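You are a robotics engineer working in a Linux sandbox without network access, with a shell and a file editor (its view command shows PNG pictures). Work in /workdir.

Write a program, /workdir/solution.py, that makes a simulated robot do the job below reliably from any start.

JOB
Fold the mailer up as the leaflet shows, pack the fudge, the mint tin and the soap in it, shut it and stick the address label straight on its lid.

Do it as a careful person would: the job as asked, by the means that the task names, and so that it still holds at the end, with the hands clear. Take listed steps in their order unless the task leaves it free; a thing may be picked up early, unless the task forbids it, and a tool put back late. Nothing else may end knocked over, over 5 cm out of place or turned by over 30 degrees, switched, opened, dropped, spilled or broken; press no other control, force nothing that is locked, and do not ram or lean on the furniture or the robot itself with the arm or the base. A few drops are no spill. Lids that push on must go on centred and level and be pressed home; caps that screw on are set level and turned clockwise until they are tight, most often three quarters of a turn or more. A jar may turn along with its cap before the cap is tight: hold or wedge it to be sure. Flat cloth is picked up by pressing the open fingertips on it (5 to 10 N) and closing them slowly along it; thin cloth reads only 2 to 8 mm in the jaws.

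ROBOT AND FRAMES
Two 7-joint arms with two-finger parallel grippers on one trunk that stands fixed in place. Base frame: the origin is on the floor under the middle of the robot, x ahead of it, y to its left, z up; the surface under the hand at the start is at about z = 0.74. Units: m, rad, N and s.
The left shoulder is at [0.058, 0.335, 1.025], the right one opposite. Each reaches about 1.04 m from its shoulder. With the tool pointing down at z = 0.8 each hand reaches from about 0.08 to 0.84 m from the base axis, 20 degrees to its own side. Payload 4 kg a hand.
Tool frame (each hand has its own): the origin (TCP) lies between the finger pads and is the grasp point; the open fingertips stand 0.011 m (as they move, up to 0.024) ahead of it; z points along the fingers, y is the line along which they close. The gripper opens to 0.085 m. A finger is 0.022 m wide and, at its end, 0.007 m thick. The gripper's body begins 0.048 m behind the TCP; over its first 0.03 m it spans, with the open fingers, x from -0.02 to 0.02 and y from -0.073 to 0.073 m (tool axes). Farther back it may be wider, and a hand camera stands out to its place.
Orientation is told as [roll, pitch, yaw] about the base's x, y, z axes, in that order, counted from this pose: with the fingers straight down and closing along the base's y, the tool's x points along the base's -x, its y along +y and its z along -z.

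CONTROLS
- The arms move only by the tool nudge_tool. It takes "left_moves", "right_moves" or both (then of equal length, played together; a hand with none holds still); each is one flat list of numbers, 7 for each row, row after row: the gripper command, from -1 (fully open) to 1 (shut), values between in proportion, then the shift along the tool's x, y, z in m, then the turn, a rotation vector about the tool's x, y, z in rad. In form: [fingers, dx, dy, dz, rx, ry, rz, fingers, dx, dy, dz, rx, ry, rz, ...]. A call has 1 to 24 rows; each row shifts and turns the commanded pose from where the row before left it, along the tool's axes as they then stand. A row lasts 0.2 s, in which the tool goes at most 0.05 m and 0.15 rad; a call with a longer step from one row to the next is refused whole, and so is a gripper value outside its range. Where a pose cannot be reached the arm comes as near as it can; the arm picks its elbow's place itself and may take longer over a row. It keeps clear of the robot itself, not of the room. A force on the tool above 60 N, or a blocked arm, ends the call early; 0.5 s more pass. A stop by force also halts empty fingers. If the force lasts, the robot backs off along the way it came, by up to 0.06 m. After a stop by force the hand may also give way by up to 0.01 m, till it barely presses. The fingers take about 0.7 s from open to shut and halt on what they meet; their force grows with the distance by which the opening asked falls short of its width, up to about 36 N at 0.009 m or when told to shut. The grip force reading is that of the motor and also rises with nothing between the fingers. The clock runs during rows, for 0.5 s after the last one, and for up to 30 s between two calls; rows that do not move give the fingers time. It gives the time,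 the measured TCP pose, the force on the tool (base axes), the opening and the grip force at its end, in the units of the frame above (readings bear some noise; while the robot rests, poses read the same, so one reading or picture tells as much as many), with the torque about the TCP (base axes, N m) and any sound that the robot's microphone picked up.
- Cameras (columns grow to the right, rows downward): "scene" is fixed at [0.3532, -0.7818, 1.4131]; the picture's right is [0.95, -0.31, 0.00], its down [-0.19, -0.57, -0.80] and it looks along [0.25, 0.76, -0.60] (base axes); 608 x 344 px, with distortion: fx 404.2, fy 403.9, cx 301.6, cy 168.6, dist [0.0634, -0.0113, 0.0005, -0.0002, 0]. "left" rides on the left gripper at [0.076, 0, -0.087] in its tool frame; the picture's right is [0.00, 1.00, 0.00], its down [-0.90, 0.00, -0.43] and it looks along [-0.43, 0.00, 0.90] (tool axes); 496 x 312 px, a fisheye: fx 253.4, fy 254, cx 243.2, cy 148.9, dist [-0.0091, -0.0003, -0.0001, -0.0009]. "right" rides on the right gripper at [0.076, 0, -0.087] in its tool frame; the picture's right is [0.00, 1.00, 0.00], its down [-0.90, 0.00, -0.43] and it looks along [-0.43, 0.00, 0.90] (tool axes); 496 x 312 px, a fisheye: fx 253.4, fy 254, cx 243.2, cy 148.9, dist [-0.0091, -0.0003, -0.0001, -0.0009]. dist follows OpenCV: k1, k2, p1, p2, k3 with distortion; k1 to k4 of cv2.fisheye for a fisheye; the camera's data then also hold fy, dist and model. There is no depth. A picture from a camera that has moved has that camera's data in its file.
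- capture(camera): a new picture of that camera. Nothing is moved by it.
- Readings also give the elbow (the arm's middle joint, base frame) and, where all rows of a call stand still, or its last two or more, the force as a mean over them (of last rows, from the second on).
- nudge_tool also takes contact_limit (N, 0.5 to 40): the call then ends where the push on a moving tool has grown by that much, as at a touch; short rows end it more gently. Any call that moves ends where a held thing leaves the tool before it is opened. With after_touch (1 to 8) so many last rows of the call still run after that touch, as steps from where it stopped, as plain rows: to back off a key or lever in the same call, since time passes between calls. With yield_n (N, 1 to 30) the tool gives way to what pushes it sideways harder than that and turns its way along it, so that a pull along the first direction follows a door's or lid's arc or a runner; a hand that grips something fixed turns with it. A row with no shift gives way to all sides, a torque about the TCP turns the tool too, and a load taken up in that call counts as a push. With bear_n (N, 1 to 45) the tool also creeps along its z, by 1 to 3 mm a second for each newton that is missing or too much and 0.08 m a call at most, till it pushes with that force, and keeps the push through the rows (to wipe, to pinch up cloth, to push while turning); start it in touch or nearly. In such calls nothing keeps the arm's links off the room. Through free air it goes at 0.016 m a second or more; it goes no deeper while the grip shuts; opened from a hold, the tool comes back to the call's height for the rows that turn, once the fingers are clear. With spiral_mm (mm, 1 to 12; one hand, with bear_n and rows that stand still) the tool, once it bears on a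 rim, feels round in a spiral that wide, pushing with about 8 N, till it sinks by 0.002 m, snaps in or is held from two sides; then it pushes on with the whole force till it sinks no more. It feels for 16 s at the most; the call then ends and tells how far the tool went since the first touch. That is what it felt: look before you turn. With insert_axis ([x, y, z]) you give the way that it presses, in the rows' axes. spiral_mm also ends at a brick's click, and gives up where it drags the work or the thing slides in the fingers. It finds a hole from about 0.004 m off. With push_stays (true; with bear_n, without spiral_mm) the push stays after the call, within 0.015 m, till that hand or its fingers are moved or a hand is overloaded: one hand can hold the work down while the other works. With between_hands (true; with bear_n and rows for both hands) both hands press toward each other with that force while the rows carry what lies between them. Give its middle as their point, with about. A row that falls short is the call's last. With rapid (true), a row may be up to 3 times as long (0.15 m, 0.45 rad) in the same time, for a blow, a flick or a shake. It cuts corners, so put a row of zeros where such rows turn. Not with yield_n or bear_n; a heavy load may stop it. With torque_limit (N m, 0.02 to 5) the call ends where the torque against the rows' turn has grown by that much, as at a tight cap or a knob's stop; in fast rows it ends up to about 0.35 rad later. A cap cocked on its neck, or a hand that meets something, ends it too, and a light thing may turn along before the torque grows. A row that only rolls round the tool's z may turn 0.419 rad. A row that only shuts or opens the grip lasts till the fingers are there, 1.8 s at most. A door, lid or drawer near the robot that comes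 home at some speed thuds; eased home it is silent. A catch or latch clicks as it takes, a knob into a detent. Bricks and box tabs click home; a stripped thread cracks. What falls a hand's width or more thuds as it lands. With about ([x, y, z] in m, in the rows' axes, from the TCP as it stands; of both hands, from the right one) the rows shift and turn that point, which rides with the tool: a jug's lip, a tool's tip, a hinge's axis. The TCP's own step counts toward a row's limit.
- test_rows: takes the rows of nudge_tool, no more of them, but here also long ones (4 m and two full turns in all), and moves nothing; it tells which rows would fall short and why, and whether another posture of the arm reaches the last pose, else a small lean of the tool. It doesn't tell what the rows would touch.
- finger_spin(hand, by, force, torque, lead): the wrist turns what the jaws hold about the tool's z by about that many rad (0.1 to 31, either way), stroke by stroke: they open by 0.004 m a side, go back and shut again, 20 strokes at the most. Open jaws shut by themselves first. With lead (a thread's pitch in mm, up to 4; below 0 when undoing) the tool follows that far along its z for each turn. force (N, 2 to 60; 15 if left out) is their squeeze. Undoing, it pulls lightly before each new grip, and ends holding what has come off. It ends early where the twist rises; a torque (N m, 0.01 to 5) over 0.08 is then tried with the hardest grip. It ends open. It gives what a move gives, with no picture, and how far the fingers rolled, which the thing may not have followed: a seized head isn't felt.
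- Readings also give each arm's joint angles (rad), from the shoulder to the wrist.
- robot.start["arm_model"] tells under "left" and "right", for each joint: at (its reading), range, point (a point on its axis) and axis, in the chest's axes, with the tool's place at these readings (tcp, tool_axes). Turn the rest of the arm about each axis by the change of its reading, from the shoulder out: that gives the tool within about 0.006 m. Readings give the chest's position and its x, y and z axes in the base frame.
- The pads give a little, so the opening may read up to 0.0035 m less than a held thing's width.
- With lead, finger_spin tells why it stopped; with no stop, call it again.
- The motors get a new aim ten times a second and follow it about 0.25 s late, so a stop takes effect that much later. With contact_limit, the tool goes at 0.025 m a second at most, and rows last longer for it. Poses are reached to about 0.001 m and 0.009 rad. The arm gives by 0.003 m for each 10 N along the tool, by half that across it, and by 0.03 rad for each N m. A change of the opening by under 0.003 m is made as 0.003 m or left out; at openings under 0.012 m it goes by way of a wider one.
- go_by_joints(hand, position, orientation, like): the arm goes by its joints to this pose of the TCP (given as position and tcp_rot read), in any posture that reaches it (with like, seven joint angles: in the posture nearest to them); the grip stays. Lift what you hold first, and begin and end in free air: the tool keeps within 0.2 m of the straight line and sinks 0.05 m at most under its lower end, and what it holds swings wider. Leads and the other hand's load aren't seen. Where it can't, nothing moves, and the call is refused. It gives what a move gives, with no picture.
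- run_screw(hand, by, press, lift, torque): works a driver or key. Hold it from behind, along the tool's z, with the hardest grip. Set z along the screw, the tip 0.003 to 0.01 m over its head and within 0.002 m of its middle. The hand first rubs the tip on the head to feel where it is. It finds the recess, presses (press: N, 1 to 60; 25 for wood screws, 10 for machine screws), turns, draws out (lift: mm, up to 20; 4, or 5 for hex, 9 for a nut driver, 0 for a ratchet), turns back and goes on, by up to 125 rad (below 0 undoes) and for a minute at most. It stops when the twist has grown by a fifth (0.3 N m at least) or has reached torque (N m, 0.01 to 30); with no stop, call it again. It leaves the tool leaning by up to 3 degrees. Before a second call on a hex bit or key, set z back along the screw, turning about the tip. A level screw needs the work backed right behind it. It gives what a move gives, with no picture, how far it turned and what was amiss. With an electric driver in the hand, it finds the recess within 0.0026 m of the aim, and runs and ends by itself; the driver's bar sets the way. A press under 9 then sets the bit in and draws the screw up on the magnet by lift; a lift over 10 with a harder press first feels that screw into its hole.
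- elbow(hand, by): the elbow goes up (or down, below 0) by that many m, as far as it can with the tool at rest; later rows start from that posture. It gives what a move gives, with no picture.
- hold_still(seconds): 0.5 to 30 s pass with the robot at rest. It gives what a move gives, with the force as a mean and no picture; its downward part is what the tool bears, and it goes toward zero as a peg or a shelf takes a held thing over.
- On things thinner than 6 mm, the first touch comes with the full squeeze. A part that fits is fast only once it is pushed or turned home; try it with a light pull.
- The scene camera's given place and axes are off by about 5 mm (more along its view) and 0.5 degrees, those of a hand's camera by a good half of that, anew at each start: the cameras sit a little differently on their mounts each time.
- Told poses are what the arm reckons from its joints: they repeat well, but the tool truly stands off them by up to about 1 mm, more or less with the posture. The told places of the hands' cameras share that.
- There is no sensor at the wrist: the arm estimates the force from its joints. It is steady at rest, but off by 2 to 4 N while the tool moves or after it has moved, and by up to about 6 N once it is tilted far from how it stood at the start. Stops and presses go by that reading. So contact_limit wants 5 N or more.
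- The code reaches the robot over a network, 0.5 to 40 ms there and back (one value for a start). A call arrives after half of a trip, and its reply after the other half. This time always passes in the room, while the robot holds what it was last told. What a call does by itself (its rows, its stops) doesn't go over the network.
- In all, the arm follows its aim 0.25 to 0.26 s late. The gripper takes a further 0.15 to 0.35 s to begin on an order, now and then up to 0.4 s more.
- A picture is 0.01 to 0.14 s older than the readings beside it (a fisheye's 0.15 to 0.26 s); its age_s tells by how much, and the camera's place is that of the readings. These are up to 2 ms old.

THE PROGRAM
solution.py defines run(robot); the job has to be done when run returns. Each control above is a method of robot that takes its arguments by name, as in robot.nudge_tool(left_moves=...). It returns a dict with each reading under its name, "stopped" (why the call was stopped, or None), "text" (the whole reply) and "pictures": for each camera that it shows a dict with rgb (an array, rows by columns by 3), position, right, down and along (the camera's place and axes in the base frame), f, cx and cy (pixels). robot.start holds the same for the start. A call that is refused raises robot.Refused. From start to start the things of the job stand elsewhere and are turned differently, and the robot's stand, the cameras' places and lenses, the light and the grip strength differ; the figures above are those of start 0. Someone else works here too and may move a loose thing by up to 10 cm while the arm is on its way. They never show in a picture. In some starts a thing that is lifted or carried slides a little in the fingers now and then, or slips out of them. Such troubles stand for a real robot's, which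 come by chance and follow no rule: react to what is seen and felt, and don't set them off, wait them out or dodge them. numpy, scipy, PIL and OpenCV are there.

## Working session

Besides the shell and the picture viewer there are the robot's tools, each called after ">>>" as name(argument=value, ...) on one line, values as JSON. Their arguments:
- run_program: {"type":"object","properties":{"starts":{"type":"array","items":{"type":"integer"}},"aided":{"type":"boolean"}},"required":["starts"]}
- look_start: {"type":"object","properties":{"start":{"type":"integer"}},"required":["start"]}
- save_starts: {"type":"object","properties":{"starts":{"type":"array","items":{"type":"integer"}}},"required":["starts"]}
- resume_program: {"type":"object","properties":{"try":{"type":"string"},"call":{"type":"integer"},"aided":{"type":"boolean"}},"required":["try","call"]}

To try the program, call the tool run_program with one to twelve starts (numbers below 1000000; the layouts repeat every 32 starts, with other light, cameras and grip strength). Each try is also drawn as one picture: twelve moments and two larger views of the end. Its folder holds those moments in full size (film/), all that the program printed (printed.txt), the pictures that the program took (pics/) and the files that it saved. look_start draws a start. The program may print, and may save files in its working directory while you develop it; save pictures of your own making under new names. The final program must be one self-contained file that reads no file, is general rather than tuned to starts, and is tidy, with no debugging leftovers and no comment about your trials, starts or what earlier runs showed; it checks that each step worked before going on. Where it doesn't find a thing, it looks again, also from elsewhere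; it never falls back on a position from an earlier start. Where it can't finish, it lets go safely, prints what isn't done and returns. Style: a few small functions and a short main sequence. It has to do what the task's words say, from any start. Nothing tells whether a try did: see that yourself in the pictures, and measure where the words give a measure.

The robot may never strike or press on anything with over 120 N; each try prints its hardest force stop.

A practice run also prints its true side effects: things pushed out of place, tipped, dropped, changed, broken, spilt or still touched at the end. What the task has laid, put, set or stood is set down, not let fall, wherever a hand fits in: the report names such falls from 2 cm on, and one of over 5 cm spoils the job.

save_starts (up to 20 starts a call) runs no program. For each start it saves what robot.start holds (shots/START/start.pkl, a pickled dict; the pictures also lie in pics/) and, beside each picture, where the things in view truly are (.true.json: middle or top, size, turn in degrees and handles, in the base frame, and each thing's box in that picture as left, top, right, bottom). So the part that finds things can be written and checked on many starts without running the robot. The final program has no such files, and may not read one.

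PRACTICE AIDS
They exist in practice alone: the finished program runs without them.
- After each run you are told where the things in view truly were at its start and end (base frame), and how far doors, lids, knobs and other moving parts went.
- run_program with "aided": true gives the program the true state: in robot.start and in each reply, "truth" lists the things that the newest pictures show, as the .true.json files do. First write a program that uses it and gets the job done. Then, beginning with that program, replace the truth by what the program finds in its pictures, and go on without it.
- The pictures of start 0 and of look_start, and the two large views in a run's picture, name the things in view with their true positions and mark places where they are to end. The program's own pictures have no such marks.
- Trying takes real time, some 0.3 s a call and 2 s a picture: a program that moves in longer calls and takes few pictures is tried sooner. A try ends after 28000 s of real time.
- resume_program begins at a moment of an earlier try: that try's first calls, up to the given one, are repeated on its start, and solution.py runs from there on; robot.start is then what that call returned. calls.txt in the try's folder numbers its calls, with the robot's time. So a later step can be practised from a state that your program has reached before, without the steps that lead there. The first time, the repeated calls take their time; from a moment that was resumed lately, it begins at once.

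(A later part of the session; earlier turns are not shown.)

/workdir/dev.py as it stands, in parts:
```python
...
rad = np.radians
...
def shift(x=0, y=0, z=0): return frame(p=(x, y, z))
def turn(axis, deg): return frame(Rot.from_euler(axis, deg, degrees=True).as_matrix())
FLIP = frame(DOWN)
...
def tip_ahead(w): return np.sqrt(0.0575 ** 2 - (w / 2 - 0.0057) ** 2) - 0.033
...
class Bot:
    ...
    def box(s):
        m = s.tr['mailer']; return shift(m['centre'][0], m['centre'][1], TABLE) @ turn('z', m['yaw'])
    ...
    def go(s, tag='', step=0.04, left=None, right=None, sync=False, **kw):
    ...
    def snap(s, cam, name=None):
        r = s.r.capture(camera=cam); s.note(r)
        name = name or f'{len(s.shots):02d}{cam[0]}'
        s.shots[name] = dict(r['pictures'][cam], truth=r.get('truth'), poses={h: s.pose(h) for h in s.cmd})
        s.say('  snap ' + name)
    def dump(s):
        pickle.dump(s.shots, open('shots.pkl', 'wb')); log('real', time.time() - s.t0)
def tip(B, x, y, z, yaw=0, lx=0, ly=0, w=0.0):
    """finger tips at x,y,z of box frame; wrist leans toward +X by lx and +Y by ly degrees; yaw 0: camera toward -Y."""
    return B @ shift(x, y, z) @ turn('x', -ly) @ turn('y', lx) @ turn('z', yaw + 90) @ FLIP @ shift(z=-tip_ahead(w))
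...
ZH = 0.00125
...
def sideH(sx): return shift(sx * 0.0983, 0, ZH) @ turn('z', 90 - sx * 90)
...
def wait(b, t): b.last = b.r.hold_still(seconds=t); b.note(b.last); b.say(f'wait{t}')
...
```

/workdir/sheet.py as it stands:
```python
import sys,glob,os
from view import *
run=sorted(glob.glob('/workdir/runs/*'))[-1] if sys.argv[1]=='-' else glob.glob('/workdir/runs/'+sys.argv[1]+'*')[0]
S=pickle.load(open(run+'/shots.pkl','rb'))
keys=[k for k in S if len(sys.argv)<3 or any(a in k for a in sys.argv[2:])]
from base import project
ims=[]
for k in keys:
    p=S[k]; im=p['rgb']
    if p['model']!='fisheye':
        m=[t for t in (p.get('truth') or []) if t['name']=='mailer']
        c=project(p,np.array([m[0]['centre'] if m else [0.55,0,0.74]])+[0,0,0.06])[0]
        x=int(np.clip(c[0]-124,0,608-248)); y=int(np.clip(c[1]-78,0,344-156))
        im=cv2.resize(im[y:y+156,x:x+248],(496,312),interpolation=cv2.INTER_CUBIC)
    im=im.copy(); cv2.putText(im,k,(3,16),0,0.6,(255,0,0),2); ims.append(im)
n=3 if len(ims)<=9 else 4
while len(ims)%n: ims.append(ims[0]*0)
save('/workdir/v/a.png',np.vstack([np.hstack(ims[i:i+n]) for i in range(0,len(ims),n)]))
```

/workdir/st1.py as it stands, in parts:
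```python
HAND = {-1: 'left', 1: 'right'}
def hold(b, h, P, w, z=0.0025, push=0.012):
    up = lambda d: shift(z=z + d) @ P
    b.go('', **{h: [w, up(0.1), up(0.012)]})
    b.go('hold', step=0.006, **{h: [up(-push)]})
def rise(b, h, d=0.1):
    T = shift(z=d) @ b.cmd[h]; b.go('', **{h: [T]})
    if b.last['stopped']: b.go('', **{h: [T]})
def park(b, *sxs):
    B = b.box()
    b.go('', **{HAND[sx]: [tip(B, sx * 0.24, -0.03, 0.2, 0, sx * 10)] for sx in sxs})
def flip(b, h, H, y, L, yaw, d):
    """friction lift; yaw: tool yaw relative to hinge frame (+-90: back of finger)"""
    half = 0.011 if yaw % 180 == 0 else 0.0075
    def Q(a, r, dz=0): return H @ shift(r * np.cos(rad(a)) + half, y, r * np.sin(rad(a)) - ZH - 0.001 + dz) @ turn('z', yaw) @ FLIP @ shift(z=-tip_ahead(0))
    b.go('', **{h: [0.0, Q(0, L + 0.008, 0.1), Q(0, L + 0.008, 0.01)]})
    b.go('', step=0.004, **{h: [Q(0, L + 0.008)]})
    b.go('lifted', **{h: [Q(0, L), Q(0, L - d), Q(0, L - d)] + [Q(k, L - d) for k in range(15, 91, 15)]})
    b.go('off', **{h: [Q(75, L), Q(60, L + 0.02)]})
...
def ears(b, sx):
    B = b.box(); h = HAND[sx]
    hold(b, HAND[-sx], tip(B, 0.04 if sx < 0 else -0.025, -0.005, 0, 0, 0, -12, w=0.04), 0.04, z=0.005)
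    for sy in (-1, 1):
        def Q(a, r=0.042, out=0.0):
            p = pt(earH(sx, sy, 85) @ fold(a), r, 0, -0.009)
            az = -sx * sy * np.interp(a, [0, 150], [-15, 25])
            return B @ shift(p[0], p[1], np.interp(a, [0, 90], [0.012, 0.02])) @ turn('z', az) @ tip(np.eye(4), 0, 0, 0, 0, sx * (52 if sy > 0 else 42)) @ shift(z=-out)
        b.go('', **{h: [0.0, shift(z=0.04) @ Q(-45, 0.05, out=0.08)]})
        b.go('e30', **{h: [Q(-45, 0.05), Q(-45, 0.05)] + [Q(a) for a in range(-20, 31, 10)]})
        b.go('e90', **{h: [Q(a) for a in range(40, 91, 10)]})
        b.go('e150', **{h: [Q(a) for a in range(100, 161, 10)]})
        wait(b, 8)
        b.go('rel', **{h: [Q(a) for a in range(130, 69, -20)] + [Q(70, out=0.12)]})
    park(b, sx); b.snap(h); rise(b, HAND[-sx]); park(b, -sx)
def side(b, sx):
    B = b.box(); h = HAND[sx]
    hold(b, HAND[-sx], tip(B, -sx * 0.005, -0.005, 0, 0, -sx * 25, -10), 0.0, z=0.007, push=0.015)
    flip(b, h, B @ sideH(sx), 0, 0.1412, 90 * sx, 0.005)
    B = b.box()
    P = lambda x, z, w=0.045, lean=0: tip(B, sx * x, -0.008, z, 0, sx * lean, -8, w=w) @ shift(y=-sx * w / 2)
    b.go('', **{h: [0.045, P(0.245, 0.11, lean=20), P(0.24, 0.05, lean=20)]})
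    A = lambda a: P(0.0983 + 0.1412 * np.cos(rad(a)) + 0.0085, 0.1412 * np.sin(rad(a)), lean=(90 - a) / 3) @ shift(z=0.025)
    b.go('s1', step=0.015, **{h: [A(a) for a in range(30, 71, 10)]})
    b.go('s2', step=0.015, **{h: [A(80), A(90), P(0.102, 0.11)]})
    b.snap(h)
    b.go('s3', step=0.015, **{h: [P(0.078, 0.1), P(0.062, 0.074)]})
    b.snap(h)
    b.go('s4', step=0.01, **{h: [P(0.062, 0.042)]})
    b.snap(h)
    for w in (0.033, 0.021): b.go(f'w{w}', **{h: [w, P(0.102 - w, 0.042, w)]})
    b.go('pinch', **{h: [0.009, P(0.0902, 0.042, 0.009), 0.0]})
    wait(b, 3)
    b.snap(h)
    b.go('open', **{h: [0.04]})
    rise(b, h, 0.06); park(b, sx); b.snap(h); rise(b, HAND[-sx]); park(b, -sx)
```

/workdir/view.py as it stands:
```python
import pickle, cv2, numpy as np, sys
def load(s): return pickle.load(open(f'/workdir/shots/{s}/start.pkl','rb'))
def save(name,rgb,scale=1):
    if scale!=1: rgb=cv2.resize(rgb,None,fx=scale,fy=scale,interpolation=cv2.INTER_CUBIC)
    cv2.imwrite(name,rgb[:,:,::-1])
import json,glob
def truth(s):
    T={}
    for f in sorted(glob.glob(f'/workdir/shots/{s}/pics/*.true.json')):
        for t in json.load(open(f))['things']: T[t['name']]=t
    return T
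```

>>> run_program(starts=[15], aided=true)

```text
start 15: the program ran to its end; ended at 239 s after 103 calls; force stops 0; side effects: none; picture: runs/019_start15/film.png
truly, at the start (base frame, m): mailer middle [0.496, 0.001, 0.741], turned -93.0 degrees; fudge middle [0.788, 0.176, 0.748], turned -34.0 degrees; mailer inside top [0.5, 0.0, 0.743], turned -93.0 degrees; mint tin middle [0.607, 0.335, 0.748], turned -76.0 degrees; soap middle [0.72, 0.339, 0.748], turned -93.0 degrees; address label middle [0.537, -0.445, 0.816], turned -80.0 degrees; mailer left inner wall middle [0.507, 0.209, 0.741], turned to 0.0 degrees (shut 90.0, open 0.0); mailer left wall top middle [0.505, 0.171, 0.741], turned to 0.0 degrees (shut 90.0, open 0.0); mailer left outer wall middle [0.503, 0.133, 0.741], turned to -0.0 degrees (shut 90.0, open 0.0); mailer left back ear middle [0.594, 0.117, 0.741], turned to 0.0 degrees (shut 90.0, open 0.0); mailer left front ear middle [0.41, 0.126, 0.741], turned to -0.0 degrees (shut 90.0, open 0.0); mailer right front ear middle [0.398, -0.116, 0.741], turned to -0.0 degrees (shut 90.0, open 0.0); mailer right outer wall middle [0.49, -0.132, 0.741], turned to -0.0 degrees (shut 90.0, open 0.0); mailer right wall top middle [0.488, -0.17, 0.741], turned to 0.0 degrees (shut 90.0, open 0.0); mailer right inner wall middle [0.486, -0.207, 0.741], turned to 0.0 degrees (shut 90.0, open 0.0); mailer left lid wing middle [0.687, 0.104, 0.741], turned to 0.0 degrees (shut 90.0, open 0.0)
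truly, at the end (base frame, m): mailer middle [0.504, 0.0, 0.741], turned -99.0 degrees; fudge middle [0.788, 0.176, 0.748], turned -34.0 degrees; mailer inside top [0.508, 0.0, 0.743], turned -99.0 degrees; mint tin middle [0.607, 0.335, 0.748], turned -76.0 degrees; soap middle [0.72, 0.339, 0.748], turned -93.0 degrees; address label middle [0.537, -0.445, 0.816], turned -80.0 degrees; mailer left lid wing middle [0.627, 0.095, 0.858], turned to 0.0 degrees (shut 90.0, open 0.0); mailer right lid wing middle [0.593, -0.128, 0.858], turned to 0.0 degrees (shut 90.0, open 0.0); mailer left inner wall middle [0.536, 0.206, 0.742], turned to -1.3 degrees (shut 90.0, open 0.0); mailer right inner wall middle [0.472, -0.205, 0.742], turned to -0.0 degrees (shut 90.0, open 0.0); mailer left wall top middle [0.53, 0.169, 0.743], turned to -0.4 degrees (shut 90.0, open 0.0); mailer right wall top middle [0.477, -0.168, 0.742], turned to 0.0 degrees (shut 90.0, open 0.0); mailer left front ear middle [0.481, 0.1, 0.778], turned to 90.2 degrees (shut 90.0, open 0.0); mailer right front ear middle [0.452, -0.087, 0.778], turned to 91.6 degrees (shut 90.0, open 0.0); mailer left back ear middle [0.565, 0.087, 0.782], turned to 89.3 degrees (shut 90.0, open 0.0); mailer right back ear middle [0.536, -0.101, 0.782], turned to 88.5 degrees (shut 90.0, open 0.0)
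truly, parts that move: mailer left inner wall turns from 90 (shut) to 0 (open) degrees: 0 at the start, -1.3 to 0.1 on the way, -1.3 at the end; mailer left wall top turns from 90 (shut) to 0 (open) degrees: 0 at the start, -0.5 to 0.2 on the way, -0.4 at the end; mailer left outer wall turns from 90 (shut) to 0 (open) degrees: -0 at the start, -0 to 2.3 on the way, 0.9 at the end; mailer left back ear turns from 90 (shut) to 0 (open) degrees: 0 at the start, -17.1 to 150.8 on the way, 89.3 at the end; mailer left front ear turns from 90 (shut) to 0 (open) degrees: -0 at the start, -6.6 to 154 on the way, 90.2 at the end; mailer right front ear turns from 90 (shut) to 0 (open) degrees: -0 at the start, -6.6 to 157.8 on the way, 91.6 at the end; mailer right outer wall turns from 90 (shut) to 0 (open) degrees: -0 at the start, -0 to 0.7 on the way, 0.1 at the end; mailer right wall top turns from 90 (shut) to 0 (open) degrees: 0 at the start, 0 to 0 on the way, 0 at the end
```

```bash
cd /workdir && ./lg | cut -c1-130 | grep -v "^wait8 t[0-9]*$";  python3 sheet.py -
```

```text
hold t7 l:e0.1,0.5,12.3 F-6,7,23 w0 | (0.497, 0.0, -93.0, 0)
lifted t14 r:e-2.4,-0.2,0.4 F-3,-0,1 w0 | (0.506, -0.001, -93.0, 0) F=81
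off t15 r:e-0.5,-0.5,0.3 F1,0,-1 w0 F=38
up t19 r:e-2.1,-0.8,-0.4 F-4,-0,-2 w0 | (0.506, -0.001, -93.0, 2) B=2 F=87
over t21 r:e-3.6,0.2,2.2 F-7,-1,4 w0 | (0.506, -0.001, -93.0, 0) B=0 F=137 Lfe=-4 Rfe=-4
wait8 t29 Lfe=-7 Rfe=-7
back t31 r:e-0.7,0.0,0.5 F1,-0,-0 w0 F=81 Lfe=-1 Rfe=-1
hold t45 r:e-0.1,0.6,9.5 F-5,-4,17 w0 | (0.501, 0.002, -94.0, 0)
lifted t50 l:e0.1,-0.6,7.4 F-3,3,10 w0 | (0.502, 0.002, -94.0, 0) Lbe=90
off t51 l:e-0.5,0.8,0.1 F-0,0,0 w0 Lbe=43
pre t54 l:e-0.3,0.7,-0.1 F-1,1,-1 w25
at t55 l:e0.1,1.4,2.0 F-0,5,3 w25
grip t57 l:e-0.0,0.4,-0.5 F-2,1,-1 w3 | (0.503, 0.003, -94.0, 0)
a90 t64 l:e1.1,1.5,0.3 F1,2,0 w3 | (0.505, 0.004, -94.0, 0) B=89 Lbe=-2
a146 t67 l:e1.3,1.3,3.0 F4,3,3 w4 | (0.504, 0.004, -94.0, 1) B=141 Lbe=-15
wait8 t75 | (0.503, 0.004, -95.0, 2) B=143 Lbe=-17
ret t78 l:e-0.3,0.8,0.6 F0,2,-0 w3 | (0.498, 0.007, -98.0, 2) B=82 Lbe=4 Lo=2
open t80 l:e-0.2,0.6,-0.5 F0,2,-0 w40 | (0.498, 0.007, -98.0, 0) Lo=0
out t81 l:e-0.4,1.0,0.2 F1,4,-2 w40
hold t92 r:e-1.0,1.2,4.4 F-0,0,4 w72
drag t93 r:e-2.5,3.1,4.6 F-4,2,7 w70 | (0.515, 0.002, -94.0, 0) B=80
hold t102 r:e0.1,0.5,11.2 F-5,-4,22 w41
e30 t109 l:e-0.4,0.9,-0.2 F-3,3,-1 w0 | (0.516, 0.002, -94.0, 0) Lfe=36
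e90 t110 l:e-0.2,0.4,0.4 F-0,4,-1 w0 Lfe=87
e150 t112 l:e-0.4,-0.1,-0.2 F2,2,-2 w0 F=72 Lfe=154
rel t123 l:e-0.4,1.0,0.0 F-0,-0,-4 w0 Lfe=90
e30 t127 l:e0.2,0.7,-0.1 F1,2,-2 w0 Lbe=34
e90 t129 l:e-0.5,0.8,-0.2 F2,3,-1 w0 Lbe=85
e150 t131 l:e-0.6,0.6,0.3 F-3,3,-1 w0 B=70 Lbe=150
rel t142 l:e-0.8,1.3,0.5 F-0,1,-1 w0 Lbe=89
  snap 00l t143
   >> stopped in row 3 (right hand): the held thing left the tool; the commanded pose is now the measured one
hold t154 l:e0.3,0.3,11.0 F-5,5,22 w41
e30 t159 r:e-1.2,0.3,-0.6 F-2,-1,-0 w0 F=80 Rfe=35
e90 t161 r:e-0.8,0.1,-0.1 F1,-4,-1 w0 Rfe=87
e150 t163 r:e-0.9,1.0,-0.2 F3,-2,0 w0 F=72 Rfe=158
rel t173 r:e-1.1,0.3,-0.8 F2,-1,-0 w0 Rfe=93
e30 t177 r:e-1.0,0.1,-1.1 F3,-2,-0 w0 B=79 Rbe=38
e90 t179 r:e-1.8,-0.4,-0.9 F2,-3,-0 w0 B=77 Rbe=85
e150 t181 r:e-0.7,-0.3,-0.7 F-1,-3,-0 w0 B=67 Rbe=151
rel t192 r:e-1.2,1.5,-0.3 F2,-1,-1 w0 Rbe=88
  snap 01r t194
   >> stopped in row 3 (left hand): the held thing left the tool; the commanded pose is now the measured one
hold t203 r:e0.1,1.7,12.5 F1,-5,28 w0 | (0.505, 0.001, -99.0, 0) F=92
lifted t210 l:e-0.8,-0.6,-0.1 F-2,0,0 w0
off t212 l:e0.1,-1.4,-0.1 F-0,-1,-1 w0
s1 t217 l:e-0.3,-0.3,0.3 F0,1,-1 w45
s2 t219 l:e-0.1,-0.7,0.2 F0,1,1 w45
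  snap 02l t219
s3 t220 l:e-0.1,-0.5,-0.8 F0,0,1 w45
  snap 03l t220
s4 t222 l:e-0.7,-0.7,-0.4 F1,-0,1 w45
  snap 04l t222
w0.033 t223 l:e-0.6,-0.8,-0.0 F-1,-0,-1 w33
w0.021 t225 l:e0.0,-0.4,-0.2 F-2,-0,-1 w21
pinch t227 l:e-0.1,-0.4,-0.0 F-0,0,-0 w3
wait3 t230
  snap 05l t230
open t231 l:e-0.4,-0.6,0.3 F-1,0,-1 w40
  snap 06l t235
real 308.3441286087036
```

View /workdir/v/a.png

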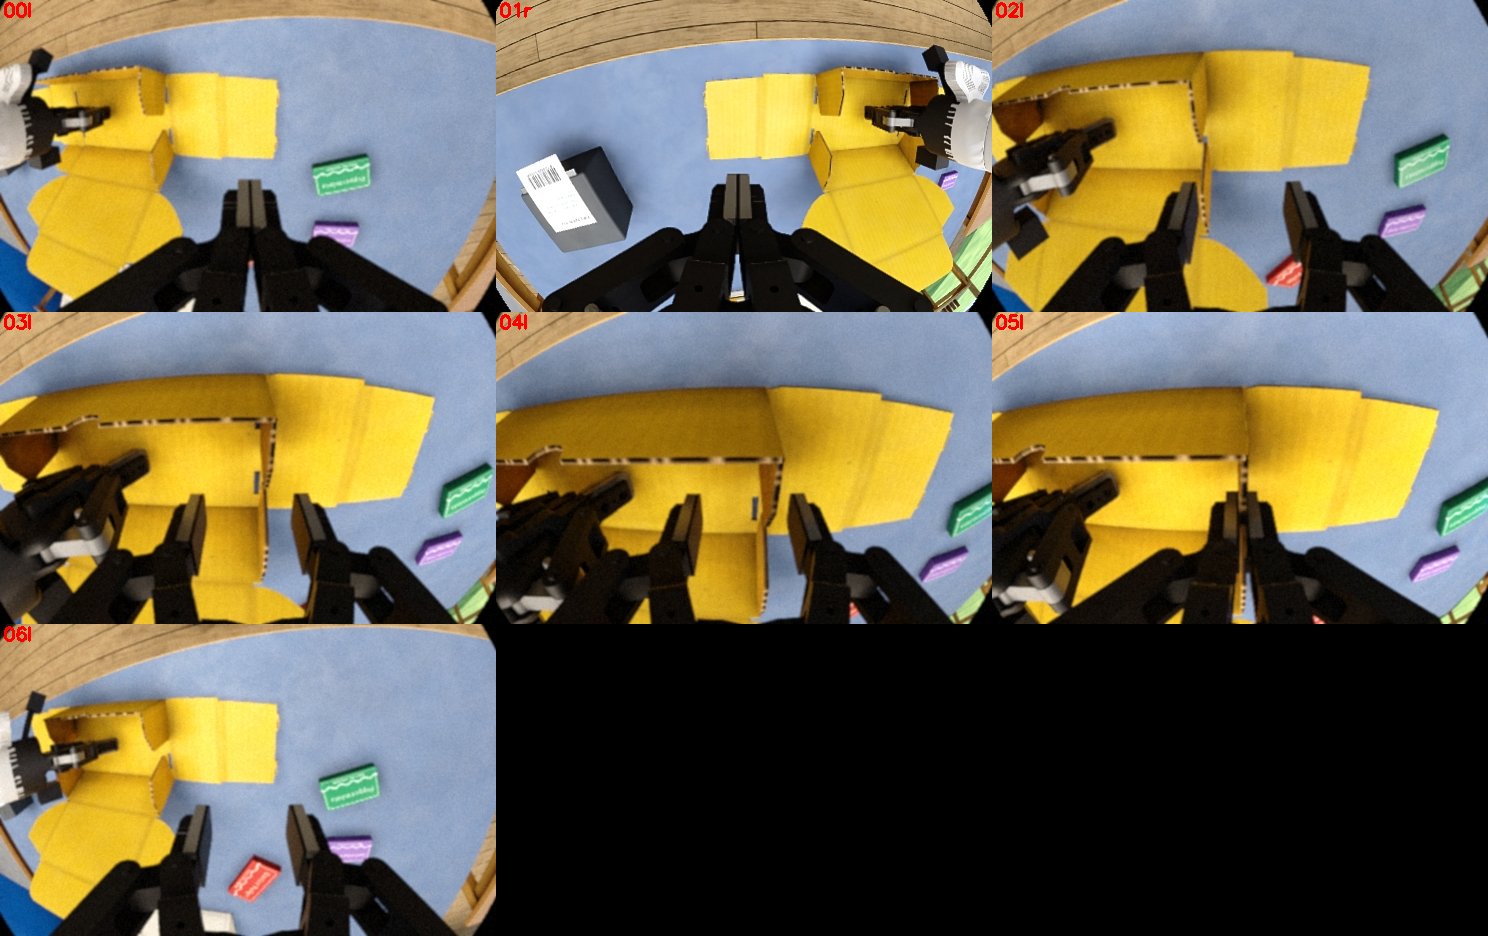

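```bash
cd /workdir && awk '$2>193 && $2<204' runs/019_start15/calls.txt; python3 - <<'EOF'
s=open('st1.py').read()
s=s.replace("tip(B, -sx * 0.005, -0.005, 0, 0, -sx * 25, -10), 0.0, z=0.007","tip(B, sx * 0.01, -0.005, 0, -sx * 25, -sx * 20, -8), 0.0, z=0.007")
s=s.replace("[P(0.078, 0.1), P(0.062, 0.074)]})\n    b.snap(h)","[P(0.078, 0.1, lean=8), P(0.062, 0.074, lean=8)]})\n    b.go('', **{HAND[-sx]: [b.cmd[HAND[-sx]] @ shift(z=-0.03), shift(z=0.06) @ b.cmd[HAND[-sx]] @ shift(z=-0.05)]}); park(b, -sx)\n    b.snap(h); b.snap(HAND[-sx])")
s=s.replace("park(b, sx); b.snap(h); rise(b, HAND[-sx]); park(b, -sx)\n'''","")
s=s.replace("rise(b, h, 0.06); park(b, sx); b.snap(h); rise(b, HAND[-sx]); park(b, -sx)","rise(b, h, 0.06); park(b, sx); b.snap(h); b.snap(HAND[-sx])")
open('st1.py','w').write(s)
EOF
cat > e8.py <<'EOF'
def run(robot):
    b = Bot(robot)
    side(b, -1)
    b.dump()
EOF
./mk st1.py e8.py; python3 mock.py 0.51 0.0 -95
```

```text
74 194.1 s nudge_tool
75 194.2 s capture
76 195.2 s nudge_tool
77 196.7 s nudge_tool
78 198.6 s nudge_tool
79 201.3 s nudge_tool
80 202.9 s nudge_tool
'' side:234 run:246  HANDS 1 link-link
time 31.299999999999958
```

```bash
cd /workdir && python3 - <<'EOF'
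s=open('st1.py').read()
s=s.replace("[b.cmd[HAND[-sx]] @ shift(z=-0.03), shift(z=0.06) @ b.cmd[HAND[-sx]] @ shift(z=-0.05)]","[shift(z=0.025) @ b.cmd[HAND[-sx]], tip(B, -sx * 0.05, -0.005, 0.09, 0, -sx * 25, -8)]")
open('st1.py','w').write(s)
EOF
./mk st1.py e8.py; python3 mock.py 0.51 0.0 -95
```

```text
'' side:234 run:246  HANDS 2 link-link
time 31.499999999999957
```

>>> resume_program(try="019_start15", call=78, aided=true)

```text
start 15: the program ran to its end; ended at 239 s after 27 calls; force stops 0; side effects: none; picture: runs/020_start15/film.png
truly, at the start (base frame, m): mailer middle [0.496, 0.001, 0.741], turned -93.0 degrees; fudge middle [0.788, 0.176, 0.748], turned -34.0 degrees; mailer inside top [0.5, 0.0, 0.743], turned -93.0 degrees; mint tin middle [0.607, 0.335, 0.748], turned -76.0 degrees; soap middle [0.72, 0.339, 0.748], turned -93.0 degrees; address label middle [0.537, -0.445, 0.816], turned -80.0 degrees; mailer left inner wall middle [0.507, 0.209, 0.741], turned to 0.0 degrees (shut 90.0, open 0.0); mailer left wall top middle [0.505, 0.171, 0.741], turned to 0.0 degrees (shut 90.0, open 0.0); mailer left outer wall middle [0.503, 0.133, 0.741], turned to -0.0 degrees (shut 90.0, open 0.0); mailer left back ear middle [0.594, 0.117, 0.741], turned to 0.0 degrees (shut 90.0, open 0.0); mailer left front ear middle [0.41, 0.126, 0.741], turned to -0.0 degrees (shut 90.0, open 0.0); mailer right front ear middle [0.398, -0.116, 0.741], turned to -0.0 degrees (shut 90.0, open 0.0); mailer right outer wall middle [0.49, -0.132, 0.741], turned to -0.0 degrees (shut 90.0, open 0.0); mailer right wall top middle [0.488, -0.17, 0.741], turned to 0.0 degrees (shut 90.0, open 0.0); mailer right inner wall middle [0.486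, -0.207, 0.741], turned to 0.0 degrees (shut 90.0, open 0.0); mailer left lid wing middle [0.687, 0.104, 0.741], turned to 0.0 degrees (shut 90.0, open 0.0)
truly, at the end (base frame, m): mailer middle [0.515, 0.003, 0.741], turned -94.0 degrees; fudge middle [0.788, 0.176, 0.748], turned -34.0 degrees; mailer inside top [0.519, 0.003, 0.743], turned -94.0 degrees; mint tin middle [0.607, 0.335, 0.748], turned -76.0 degrees; soap middle [0.72, 0.339, 0.748], turned -93.0 degrees; address label middle [0.537, -0.445, 0.816], turned -80.0 degrees; mailer left lid wing middle [0.631, 0.108, 0.858], turned to 0.0 degrees (shut 90.0, open 0.0); mailer right lid wing middle [0.615, -0.117, 0.858], turned to 0.0 degrees (shut 90.0, open 0.0); mailer left inner wall middle [0.53, 0.211, 0.743], turned to 0.2 degrees (shut 90.0, open 0.0); mailer right inner wall middle [0.5, -0.204, 0.742], turned to -0.0 degrees (shut 90.0, open 0.0); mailer left wall top middle [0.527, 0.174, 0.742], turned to 0.9 degrees (shut 90.0, open 0.0); mailer left front ear middle [0.478, 0.101, 0.781], turned to 90.3 degrees (shut 90.0, open 0.0); mailer right wall top middle [0.503, -0.167, 0.742], turned to 0.0 degrees (shut 90.0, open 0.0); mailer right front ear middle [0.464, -0.087, 0.781], turned to 93.2 degrees (shut 90.0, open 0.0); mailer left back ear middle [0.569, 0.095, 0.782], turned to 89.3 degrees (shut 90.0, open 0.0); mailer right back ear middle [0.556, -0.096, 0.782], turned to 88.5 degrees (shut 90.0, open 0.0)
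truly, parts that move: mailer left inner wall turns from 90 (shut) to 0 (open) degrees: 0 at the start, 0 to 0.2 on the way, 0.2 at the end; mailer left wall top turns from 90 (shut) to 0 (open) degrees: 0 at the start, 0 to 0.9 on the way, 0.9 at the end; mailer left outer wall turns from 90 (shut) to 0 (open) degrees: -0 at the start, -0 to 2.3 on the way, 0.6 at the end; mailer left back ear turns from 90 (shut) to 0 (open) degrees: 0 at the start, -17.1 to 150.8 on the way, 89.3 at the end; mailer left front ear turns from 90 (shut) to 0 (open) degrees: -0 at the start, -6.6 to 154 on the way, 90.3 at the end; mailer right front ear turns from 90 (shut) to 0 (open) degrees: -0 at the start, -6.6 to 157.8 on the way, 93.2 at the end; mailer right outer wall turns from 90 (shut) to 0 (open) degrees: -0 at the start, -0 to 0.7 on the way, 0 at the end; mailer right wall top turns from 90 (shut) to 0 (open) degrees: 0 at the start, 0 to 0 on the way, 0 at the end
```

```bash
cd /workdir && ./lg | cut -c1-160 | grep -v "^wait8 t[0-9]*$";  python3 sheet.py -
```

```text
hold t204 r:e-0.7,-1.1,13.3 F-4,-6,23 w0 | (0.516, 0.002, -94.0, 0) B=67 F=72 Lbe=89 Lfe=90 Rbe=88 Rfe=93
lifted t210 l:e-1.0,-0.0,-0.6 F-1,-0,-1 w0
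off t211 l:e-0.9,0.2,-0.5 F-1,-2,0 w0
s1 t216 l:e-1.1,0.0,-0.2 F0,1,-0 w45
s2 t218 l:e-1.9,0.2,-0.9 F1,2,-1 w45
  snap 00l t218
s3 t220 l:e-0.5,0.5,-0.9 F-1,1,-0 w45
  snap 01l t224
  snap 02r t224
s4 t226 l:e-1.0,0.3,-1.4 F-0,0,0 w45
  snap 03l t226
w0.033 t228 l:e-1.4,0.7,-0.7 F-0,-0,-1 w33
w0.021 t229 l:e-1.4,0.5,-1.0 F0,-1,-1 w21
pinch t230 l:e-1.5,0.9,-1.3 F-1,-1,-0 w3 | (0.515, 0.003, -94.0, 0)
wait3 t234
  snap 04l t234
open t235 l:e-1.6,0.9,-1.4 F-1,-1,-0 w40
  snap 05l t238
  snap 06r t238
real 44.006932735443115
```

View /workdir/v/a.png

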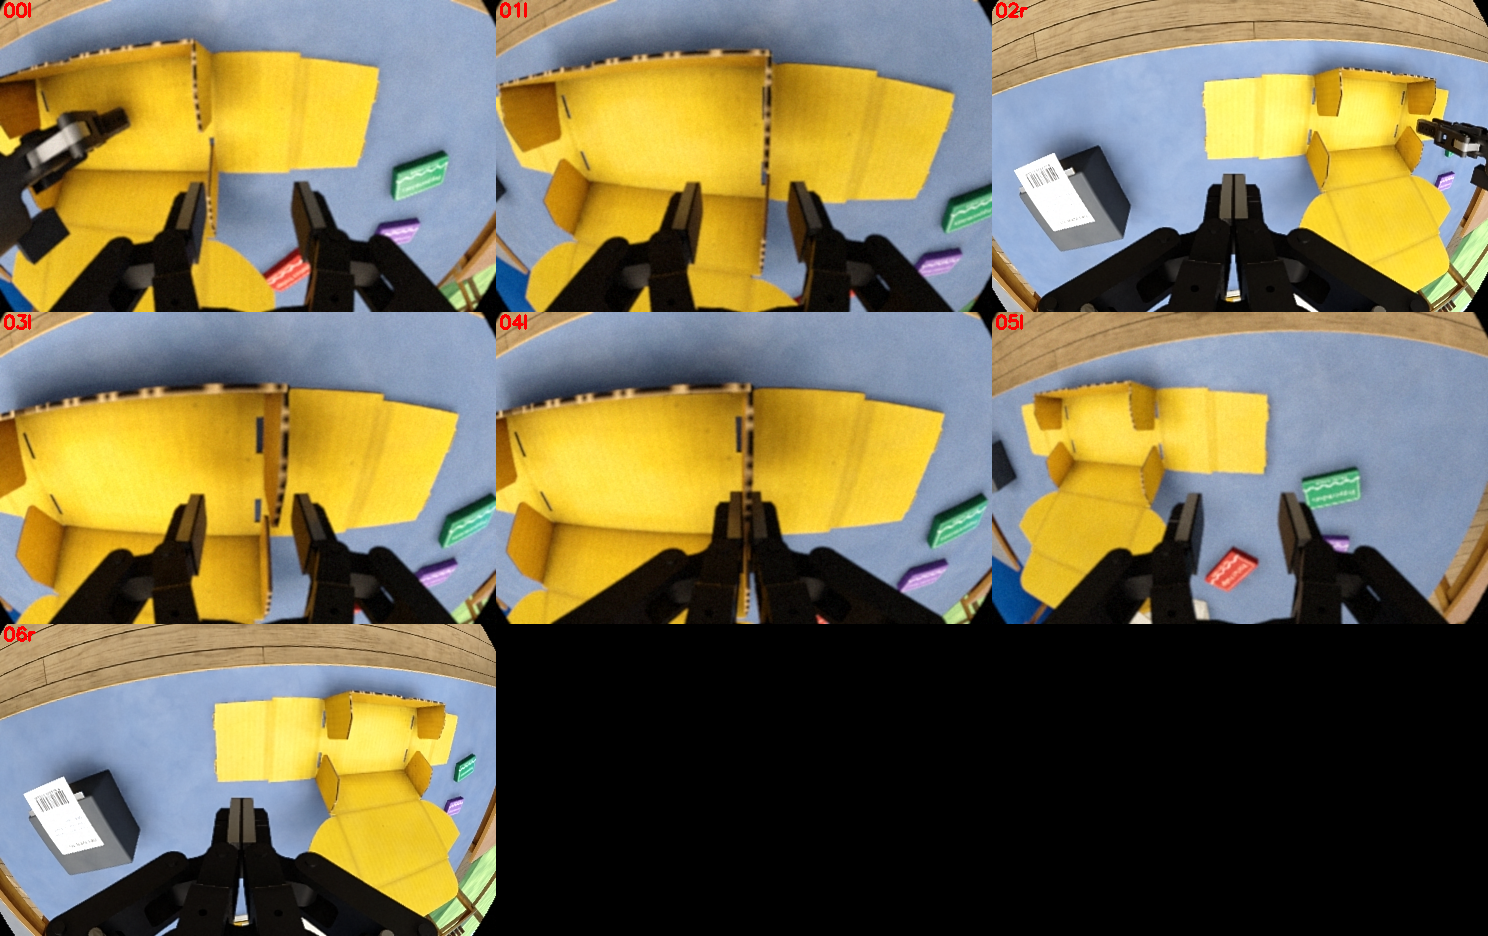

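```bash
cd /workdir && cat > e9.py <<'EOF'
def run(robot):
    b = Bot(robot); sx=-1
    B = b.box(); h = HAND[sx]
    hold(b, HAND[-sx], tip(B, sx * 0.01, -0.005, 0, -sx * 25, -sx * 20, -8), 0.0, z=0.007, push=0.015)
    L=0.1412
    for d in (0.004,0.007,0.010):
        H=b.box() @ sideH(sx)
        def Q(a, r, dz=0): return H @ shift(r * np.cos(rad(a)) + 0.0075, 0, r * np.sin(rad(a)) - ZH - 0.001 + dz) @ turn('z', 90*sx) @ FLIP @ shift(z=-tip_ahead(0))
        b.go('', **{h: [0.0, Q(0, L + 0.008, 0.06), Q(0, L + 0.008, 0.01)]})
        b.go('down', step=0.004, **{h: [Q(0, L + 0.008)]})
        b.go(f'in{d}', **{h: [Q(0, L), Q(0, L - d)]})
        b.go('6', **{h: [Q(k, L - d) for k in (2,6)]})
        b.go('20', **{h: [Q(k, L - d) for k in (10,15,20)]})
        if b.tr['mailer left outer wall']['now']<5: continue
        b.go('45', **{h: [Q(k, L - d) for k in (26,35,45)]})
        b.go('90', **{h: [Q(k, L - d) for k in (52,60,70,80,90)]})
        b.snap(h)
        b.go('off', **{h: [Q(75, L), Q(60, L + 0.02)]})
        break
    b.dump()
EOF
./mk st1.py e9.py
```

```text
(no output)
```

>>> resume_program(try="019_start15", call=78, aided=true)

```text
start 15: the program ran to its end; ended at 214 s after 11 calls; force stops 0; side effects: post box is still touched; picture: runs/021_start15/film.png
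truly, at the start (base frame, m): mailer middle [0.496, 0.001, 0.741], turned -93.0 degrees; fudge middle [0.788, 0.176, 0.748], turned -34.0 degrees; mailer inside top [0.5, 0.0, 0.743], turned -93.0 degrees; mint tin middle [0.607, 0.335, 0.748], turned -76.0 degrees; soap middle [0.72, 0.339, 0.748], turned -93.0 degrees; address label middle [0.537, -0.445, 0.816], turned -80.0 degrees; mailer left inner wall middle [0.507, 0.209, 0.741], turned to 0.0 degrees (shut 90.0, open 0.0); mailer left wall top middle [0.505, 0.171, 0.741], turned to 0.0 degrees (shut 90.0, open 0.0); mailer left outer wall middle [0.503, 0.133, 0.741], turned to -0.0 degrees (shut 90.0, open 0.0); mailer left back ear middle [0.594, 0.117, 0.741], turned to 0.0 degrees (shut 90.0, open 0.0); mailer left front ear middle [0.41, 0.126, 0.741], turned to -0.0 degrees (shut 90.0, open 0.0); mailer right front ear middle [0.398, -0.116, 0.741], turned to -0.0 degrees (shut 90.0, open 0.0); mailer right outer wall middle [0.49, -0.132, 0.741], turned to -0.0 degrees (shut 90.0, open 0.0); mailer right wall top middle [0.488, -0.17, 0.741], turned to 0.0 degrees (shut 90.0, open 0.0); mailer right inner wall middle [0.486, -0.207, 0.741], turned to 0.0 degrees (shut 90.0, open 0.0); mailer left lid wing middle [0.687, 0.104, 0.741], turned to 0.0 degrees (shut 90.0, open 0.0)
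truly, at the end (base frame, m): mailer middle [0.516, 0.002, 0.741], turned -94.0 degrees; fudge middle [0.788, 0.176, 0.748], turned -34.0 degrees; mailer inside top [0.52, 0.002, 0.743], turned -94.0 degrees; mint tin middle [0.607, 0.335, 0.748], turned -76.0 degrees; soap middle [0.72, 0.339, 0.748], turned -93.0 degrees; address label middle [0.537, -0.445, 0.816], turned -80.0 degrees; mailer front wall middle [0.447, 0.007, 0.774], turned to 72.0 degrees (shut 90.0, open 0.0); mailer back wall middle [0.589, -0.002, 0.773], turned to 67.3 degrees (shut 90.0, open 0.0); mailer left front ear middle [0.478, 0.1, 0.781], turned to 90.2 degrees (shut 90.0, open 0.0); mailer right front ear middle [0.466, -0.088, 0.781], turned to 93.2 degrees (shut 90.0, open 0.0); mailer left back ear middle [0.57, 0.094, 0.782], turned to 89.3 degrees (shut 90.0, open 0.0); mailer right back ear middle [0.558, -0.096, 0.782], turned to 88.5 degrees (shut 90.0, open 0.0); mailer left outer wall middle [0.525, 0.135, 0.742], turned to 0.6 degrees (shut 90.0, open 0.0); mailer right outer wall middle [0.508, -0.131, 0.742], turned to 0.0 degrees (shut 90.0, open 0.0); mailer left lid wing middle [0.631, 0.108, 0.858], turned to 0.0 degrees (shut 90.0, open 0.0); mailer lid middle [0.624, -0.005, 0.858], turned to 0.0 degrees (shut 90.0, open 0.0)
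truly, parts that move: mailer left inner wall turns from 90 (shut) to 0 (open) degrees: 0 at the start, 0 to 10.6 on the way, 0.4 at the end; mailer left wall top turns from 90 (shut) to 0 (open) degrees: 0 at the start, 0 to 11.1 on the way, 0.1 at the end; mailer left outer wall turns from 90 (shut) to 0 (open) degrees: -0 at the start, -0 to 8.6 on the way, 0.6 at the end; mailer left back ear turns from 90 (shut) to 0 (open) degrees: 0 at the start, 0 to 89.3 on the way, 89.3 at the end; mailer left front ear turns from 90 (shut) to 0 (open) degrees: -0 at the start, -0 to 90.2 on the way, 90.2 at the end; mailer right front ear turns from 90 (shut) to 0 (open) degrees: -0 at the start, -0 to 93.2 on the way, 93.2 at the end; mailer right outer wall turns from 90 (shut) to 0 (open) degrees: -0 at the start, -0 to -0 on the way, 0 at the end; mailer right wall top turns from 90 (shut) to 0 (open) degrees: 0 at the start, 0 to 0 on the way, 0 at the end
```

```bash
cd /workdir && ./lg | cut -c1-160
```

```text
hold t204 r:e-0.7,-1.1,13.3 F-4,-6,23 w0 | (0.516, 0.002, -94.0, 0) B=67 F=72 Lbe=89 Lfe=90 Rbe=88 Rfe=93
down t207 l:e-1.0,0.5,0.4 F-1,0,2 w0
in0.004 t208 l:e-0.7,4.5,0.4 F-1,7,3 w0
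6 t209 l:e-0.8,3.7,-0.6 F0,5,-2 w0 Li=4 Lt=4
20 t210 l:e-0.9,2.0,-0.3 F-0,5,-0 w0 Li=11 Lo=9 Lt=11
45 t212 l:e-0.8,0.3,0.3 F-1,-1,-1 w0 Li=0 Lo=1 Lt=0
90 t213 l:e-1.0,-0.3,-0.9 F-1,0,-2 w0
  snap 00l t213
off t214 l:e-1.3,-0.7,-0.0 F1,-2,-0 w0
real 18.560840129852295
```

```bash
cd /workdir && python3 - <<'EOF'
s=open('st1.py').read()
s=s.replace("""    b.go('lifted', **{h: [Q(0, L), Q(0, L - d), Q(0, L - d)] + [Q(k, L - d) for k in range(15, 91, 15)]})""","""    b.go('', **{h: [Q(0, L), Q(0, L - d)]})
    arc = np.r_[0.005, np.arange(0.015, L * 1.5, 0.015), L * np.pi / 2]
    b.go('lifted', **{h: [Q(np.degrees(k / L), L - d) for k in arc]})""")
s=s.replace("0.1412, 90 * sx, 0.005","0.1412, 90 * sx, 0.007")
open('st1.py','w').write(s)
EOF
./mk st1.py e8.py
```

```text
(no output)
```

>>> resume_program(try="019_start15", call=78, aided=true)

```text
start 15: the program ran to its end; ended at 239 s after 28 calls; force stops 0; side effects: none; picture: runs/022_start15/film.png
truly, at the start (base frame, m): mailer middle [0.496, 0.001, 0.741], turned -93.0 degrees; fudge middle [0.788, 0.176, 0.748], turned -34.0 degrees; mailer inside top [0.5, 0.0, 0.743], turned -93.0 degrees; mint tin middle [0.607, 0.335, 0.748], turned -76.0 degrees; soap middle [0.72, 0.339, 0.748], turned -93.0 degrees; address label middle [0.537, -0.445, 0.816], turned -80.0 degrees; mailer left inner wall middle [0.507, 0.209, 0.741], turned to 0.0 degrees (shut 90.0, open 0.0); mailer left wall top middle [0.505, 0.171, 0.741], turned to 0.0 degrees (shut 90.0, open 0.0); mailer left outer wall middle [0.503, 0.133, 0.741], turned to -0.0 degrees (shut 90.0, open 0.0); mailer left back ear middle [0.594, 0.117, 0.741], turned to 0.0 degrees (shut 90.0, open 0.0); mailer left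 front ear middle [0.41, 0.126, 0.741], turned to -0.0 degrees (shut 90.0, open 0.0); mailer right front ear middle [0.398, -0.116, 0.741], turned to -0.0 degrees (shut 90.0, open 0.0); mailer right outer wall middle [0.49, -0.132, 0.741], turned to -0.0 degrees (shut 90.0, open 0.0); mailer right wall top middle [0.488, -0.17, 0.741], turned to 0.0 degrees (shut 90.0, open 0.0); mailer right inner wall middle [0.486, -0.207, 0.741], turned to 0.0 degrees (shut 90.0, open 0.0); mailer left lid wing middle [0.687, 0.104, 0.741], turned to 0.0 degrees (shut 90.0, open 0.0)
truly, at the end (base frame, m): mailer middle [0.516, 0.002, 0.741], turned -94.0 degrees; fudge middle [0.788, 0.176, 0.748], turned -34.0 degrees; mailer inside top [0.52, 0.002, 0.743], turned -94.0 degrees; mint tin middle [0.607, 0.335, 0.748], turned -76.0 degrees; soap middle [0.72, 0.339, 0.748], turned -93.0 degrees; address label middle [0.537, -0.445, 0.816], turned -80.0 degrees; mailer left lid wing middle [0.63, 0.108, 0.858], turned to 0.0 degrees (shut 90.0, open 0.0); mailer right lid wing middle [0.616, -0.117, 0.858], turned to 0.0 degrees (shut 90.0, open 0.0); mailer left inner wall middle [0.529, 0.21, 0.743], turned to -1.6 degrees (shut 90.0, open 0.0); mailer right inner wall middle [0.502, -0.206, 0.742], turned to -0.0 degrees (shut 90.0, open 0.0); mailer left wall top middle [0.526, 0.172, 0.742], turned to 2.7 degrees (shut 90.0, open 0.0); mailer right wall top middle [0.505, -0.169, 0.742], turned to 0.0 degrees (shut 90.0, open 0.0); mailer left front ear middle [0.478, 0.099, 0.781], turned to 90.3 degrees (shut 90.0, open 0.0); mailer right front ear middle [0.466, -0.089, 0.781], turned to 93.2 degrees (shut 90.0, open 0.0); mailer left back ear middle [0.569, 0.094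, 0.782], turned to 89.3 degrees (shut 90.0, open 0.0); mailer right back ear middle [0.557, -0.097, 0.782], turned to 88.5 degrees (shut 90.0, open 0.0)
truly, parts that move: mailer left inner wall turns from 90 (shut) to 0 (open) degrees: 0 at the start, -1.6 to 0.1 on the way, -1.6 at the end; mailer left wall top turns from 90 (shut) to 0 (open) degrees: 0 at the start, 0 to 2.7 on the way, 2.7 at the end; mailer left outer wall turns from 90 (shut) to 0 (open) degrees: -0 at the start, -0 to 0.3 on the way, 0.3 at the end; mailer left back ear turns from 90 (shut) to 0 (open) degrees: 0 at the start, 0 to 89.3 on the way, 89.3 at the end; mailer left front ear turns from 90 (shut) to 0 (open) degrees: -0 at the start, -0 to 90.3 on the way, 90.3 at the end; mailer right front ear turns from 90 (shut) to 0 (open) degrees: -0 at the start, -0 to 93.2 on the way, 93.2 at the end; mailer right outer wall turns from 90 (shut) to 0 (open) degrees: -0 at the start, -0 to -0 on the way, 0 at the end; mailer right wall top turns from 90 (shut) to 0 (open) degrees: 0 at the start, 0 to 0 on the way, 0 at the end
```

```bash
cd /workdir && ./lg | cut -c1-160; python3 sheet.py -
```

```text
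hold t204 r:e-0.6,-1.1,13.3 F-3,-6,23 w0 | (0.516, 0.002, -94.0, 0) B=67 F=72 Lbe=89 Lfe=90 Rbe=88 Rfe=93
lifted t212 l:e-0.8,-0.2,-0.2 F-1,0,-0 w0
off t213 l:e-0.9,-0.8,-0.1 F-1,-1,-2 w0
s1 t218 l:e-1.2,0.0,-0.0 F0,0,-1 w45 Lt=3
s2 t220 l:e-1.1,-0.1,-0.5 F-0,0,0 w45
  snap 00l t220
s3 t221 l:e-2.0,0.0,-0.4 F-0,0,1 w45
  snap 01l t225
  snap 02r t225
s4 t227 l:e-0.9,0.5,-0.5 F-0,-0,0 w45
  snap 03l t227
w0.033 t228 l:e-0.7,0.2,-0.7 F-1,-1,-1 w33
w0.021 t230 l:e-0.9,0.2,-0.7 F0,-2,-0 w21
pinch t232 l:e-1.3,0.3,-0.8 F-1,-2,1 w3
wait3 t235
  snap 04l t235
open t236 l:e-1.3,0.3,-0.8 F-1,-2,1 w40
  snap 05l t239
  snap 06r t239
real 43.211023807525635
```

```bash
cd /workdir && python3 - <<'EOF'
s=open('st1.py').read()
s=s.replace("def flip(b, h, H, y, L, yaw, d):","def flip(b, h, H, y, L, yaw, d, off=True):").replace("    b.go('off', **{h: [Q(75","    if off: b.go('off', **{h: [Q(75")
j=s.index('def side')
s=s[:j]+'''def side(b, sx):
    B = b.box(); h = HAND[sx]; o = HAND[-sx]
    hold(b, o, tip(B, sx * 0.0, -0.005, 0, -sx * 30, -sx * 16, -8), 0.0, z=0.007, push=0.015)
    flip(b, h, B @ sideH(sx) @ shift(0.0759), 0, 0.0653, 90 * sx, 0.005)
    B = b.box()
    P = lambda d, z: tip(B, sx * (0.1742 + d + 0.0075), 0, z, 0, sx * 15)
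    A = lambda a: P(0.04 * np.cos(rad(a)), 0.04 * np.sin(rad(a)) + 0.002)
    b.go('', **{h: [P(0.075, 0.06), P(0.075, 0.015)]})
    b.go('up', step=0.015, **{h: [P(0.06, 0.015), P(0.045, 0.022), P(0.025, 0.036), A(90)]})
    b.go('over', **{h: [A(a) for a in np.linspace(100, 170, 7)]})
    wait(b, 8)
    b.go('back', **{h: [A(a) for a in np.linspace(150, 80, 5)] + [P(0.02, 0.06)]})
    flip(b, h, B @ sideH(sx), 0, 0.0772, 90 * sx, 0.006, off=False)
    b.snap(h)
    B = b.box()
    P = lambda x, z, w=0.045, lean=0: tip(B, sx * x, -0.008, z, 0, sx * lean, -8, w=w) @ shift(y=-sx * w / 2)
    b.go('rel', **{h: [P(0.14, 0.075, 0), P(0.18, 0.07, 0), 0.045, P(0.18, 0.06)]})
    b.snap(h)
    b.go('s1', step=0.015, **{h: [P(0.15, 0.06), P(0.11, 0.074)]})
    b.go('s2', step=0.015, **{h: [P(0.085, 0.074), P(0.066, 0.066)]})
    b.go('', **{o: [shift(z=0.025) @ b.cmd[o], tip(B, -sx * 0.06, -0.005, 0.09, -sx * 30, -sx * 25, -8)]}); park(b, -sx)
    b.snap(h)
    b.go('s4', step=0.01, **{h: [P(0.062, 0.042)]})
    b.snap(h)
    for w in (0.033, 0.021): b.go(f'w{w}', **{h: [w, P(0.102 - w, 0.042, w)]})
    b.go('pinch', **{h: [0.009, P(0.0902, 0.042, 0.009), 0.0]})
    wait(b, 3)
    b.snap(h); b.snap(o)
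    b.go('open', **{h: [0.05, P(0.055, 0.042, 0.05)]})
    b.go('up', **{h: [P(0.055, 0.075, 0.05)]})
    b.snap(h)
    b.go('up', **{h: [P(0.055, 0.12, 0.05)]})
    b.snap(h); b.snap(o)
'''
open('st1.py','w').write(s)
EOF
./mk st1.py e8.py; python3 mock.py 0.51 0.0 -95
```

```text
's2' side:243 run:259  HANDS 14 link-link
'' side:244 run:259  HANDS 1 link-link
time 49.300000000000075
```

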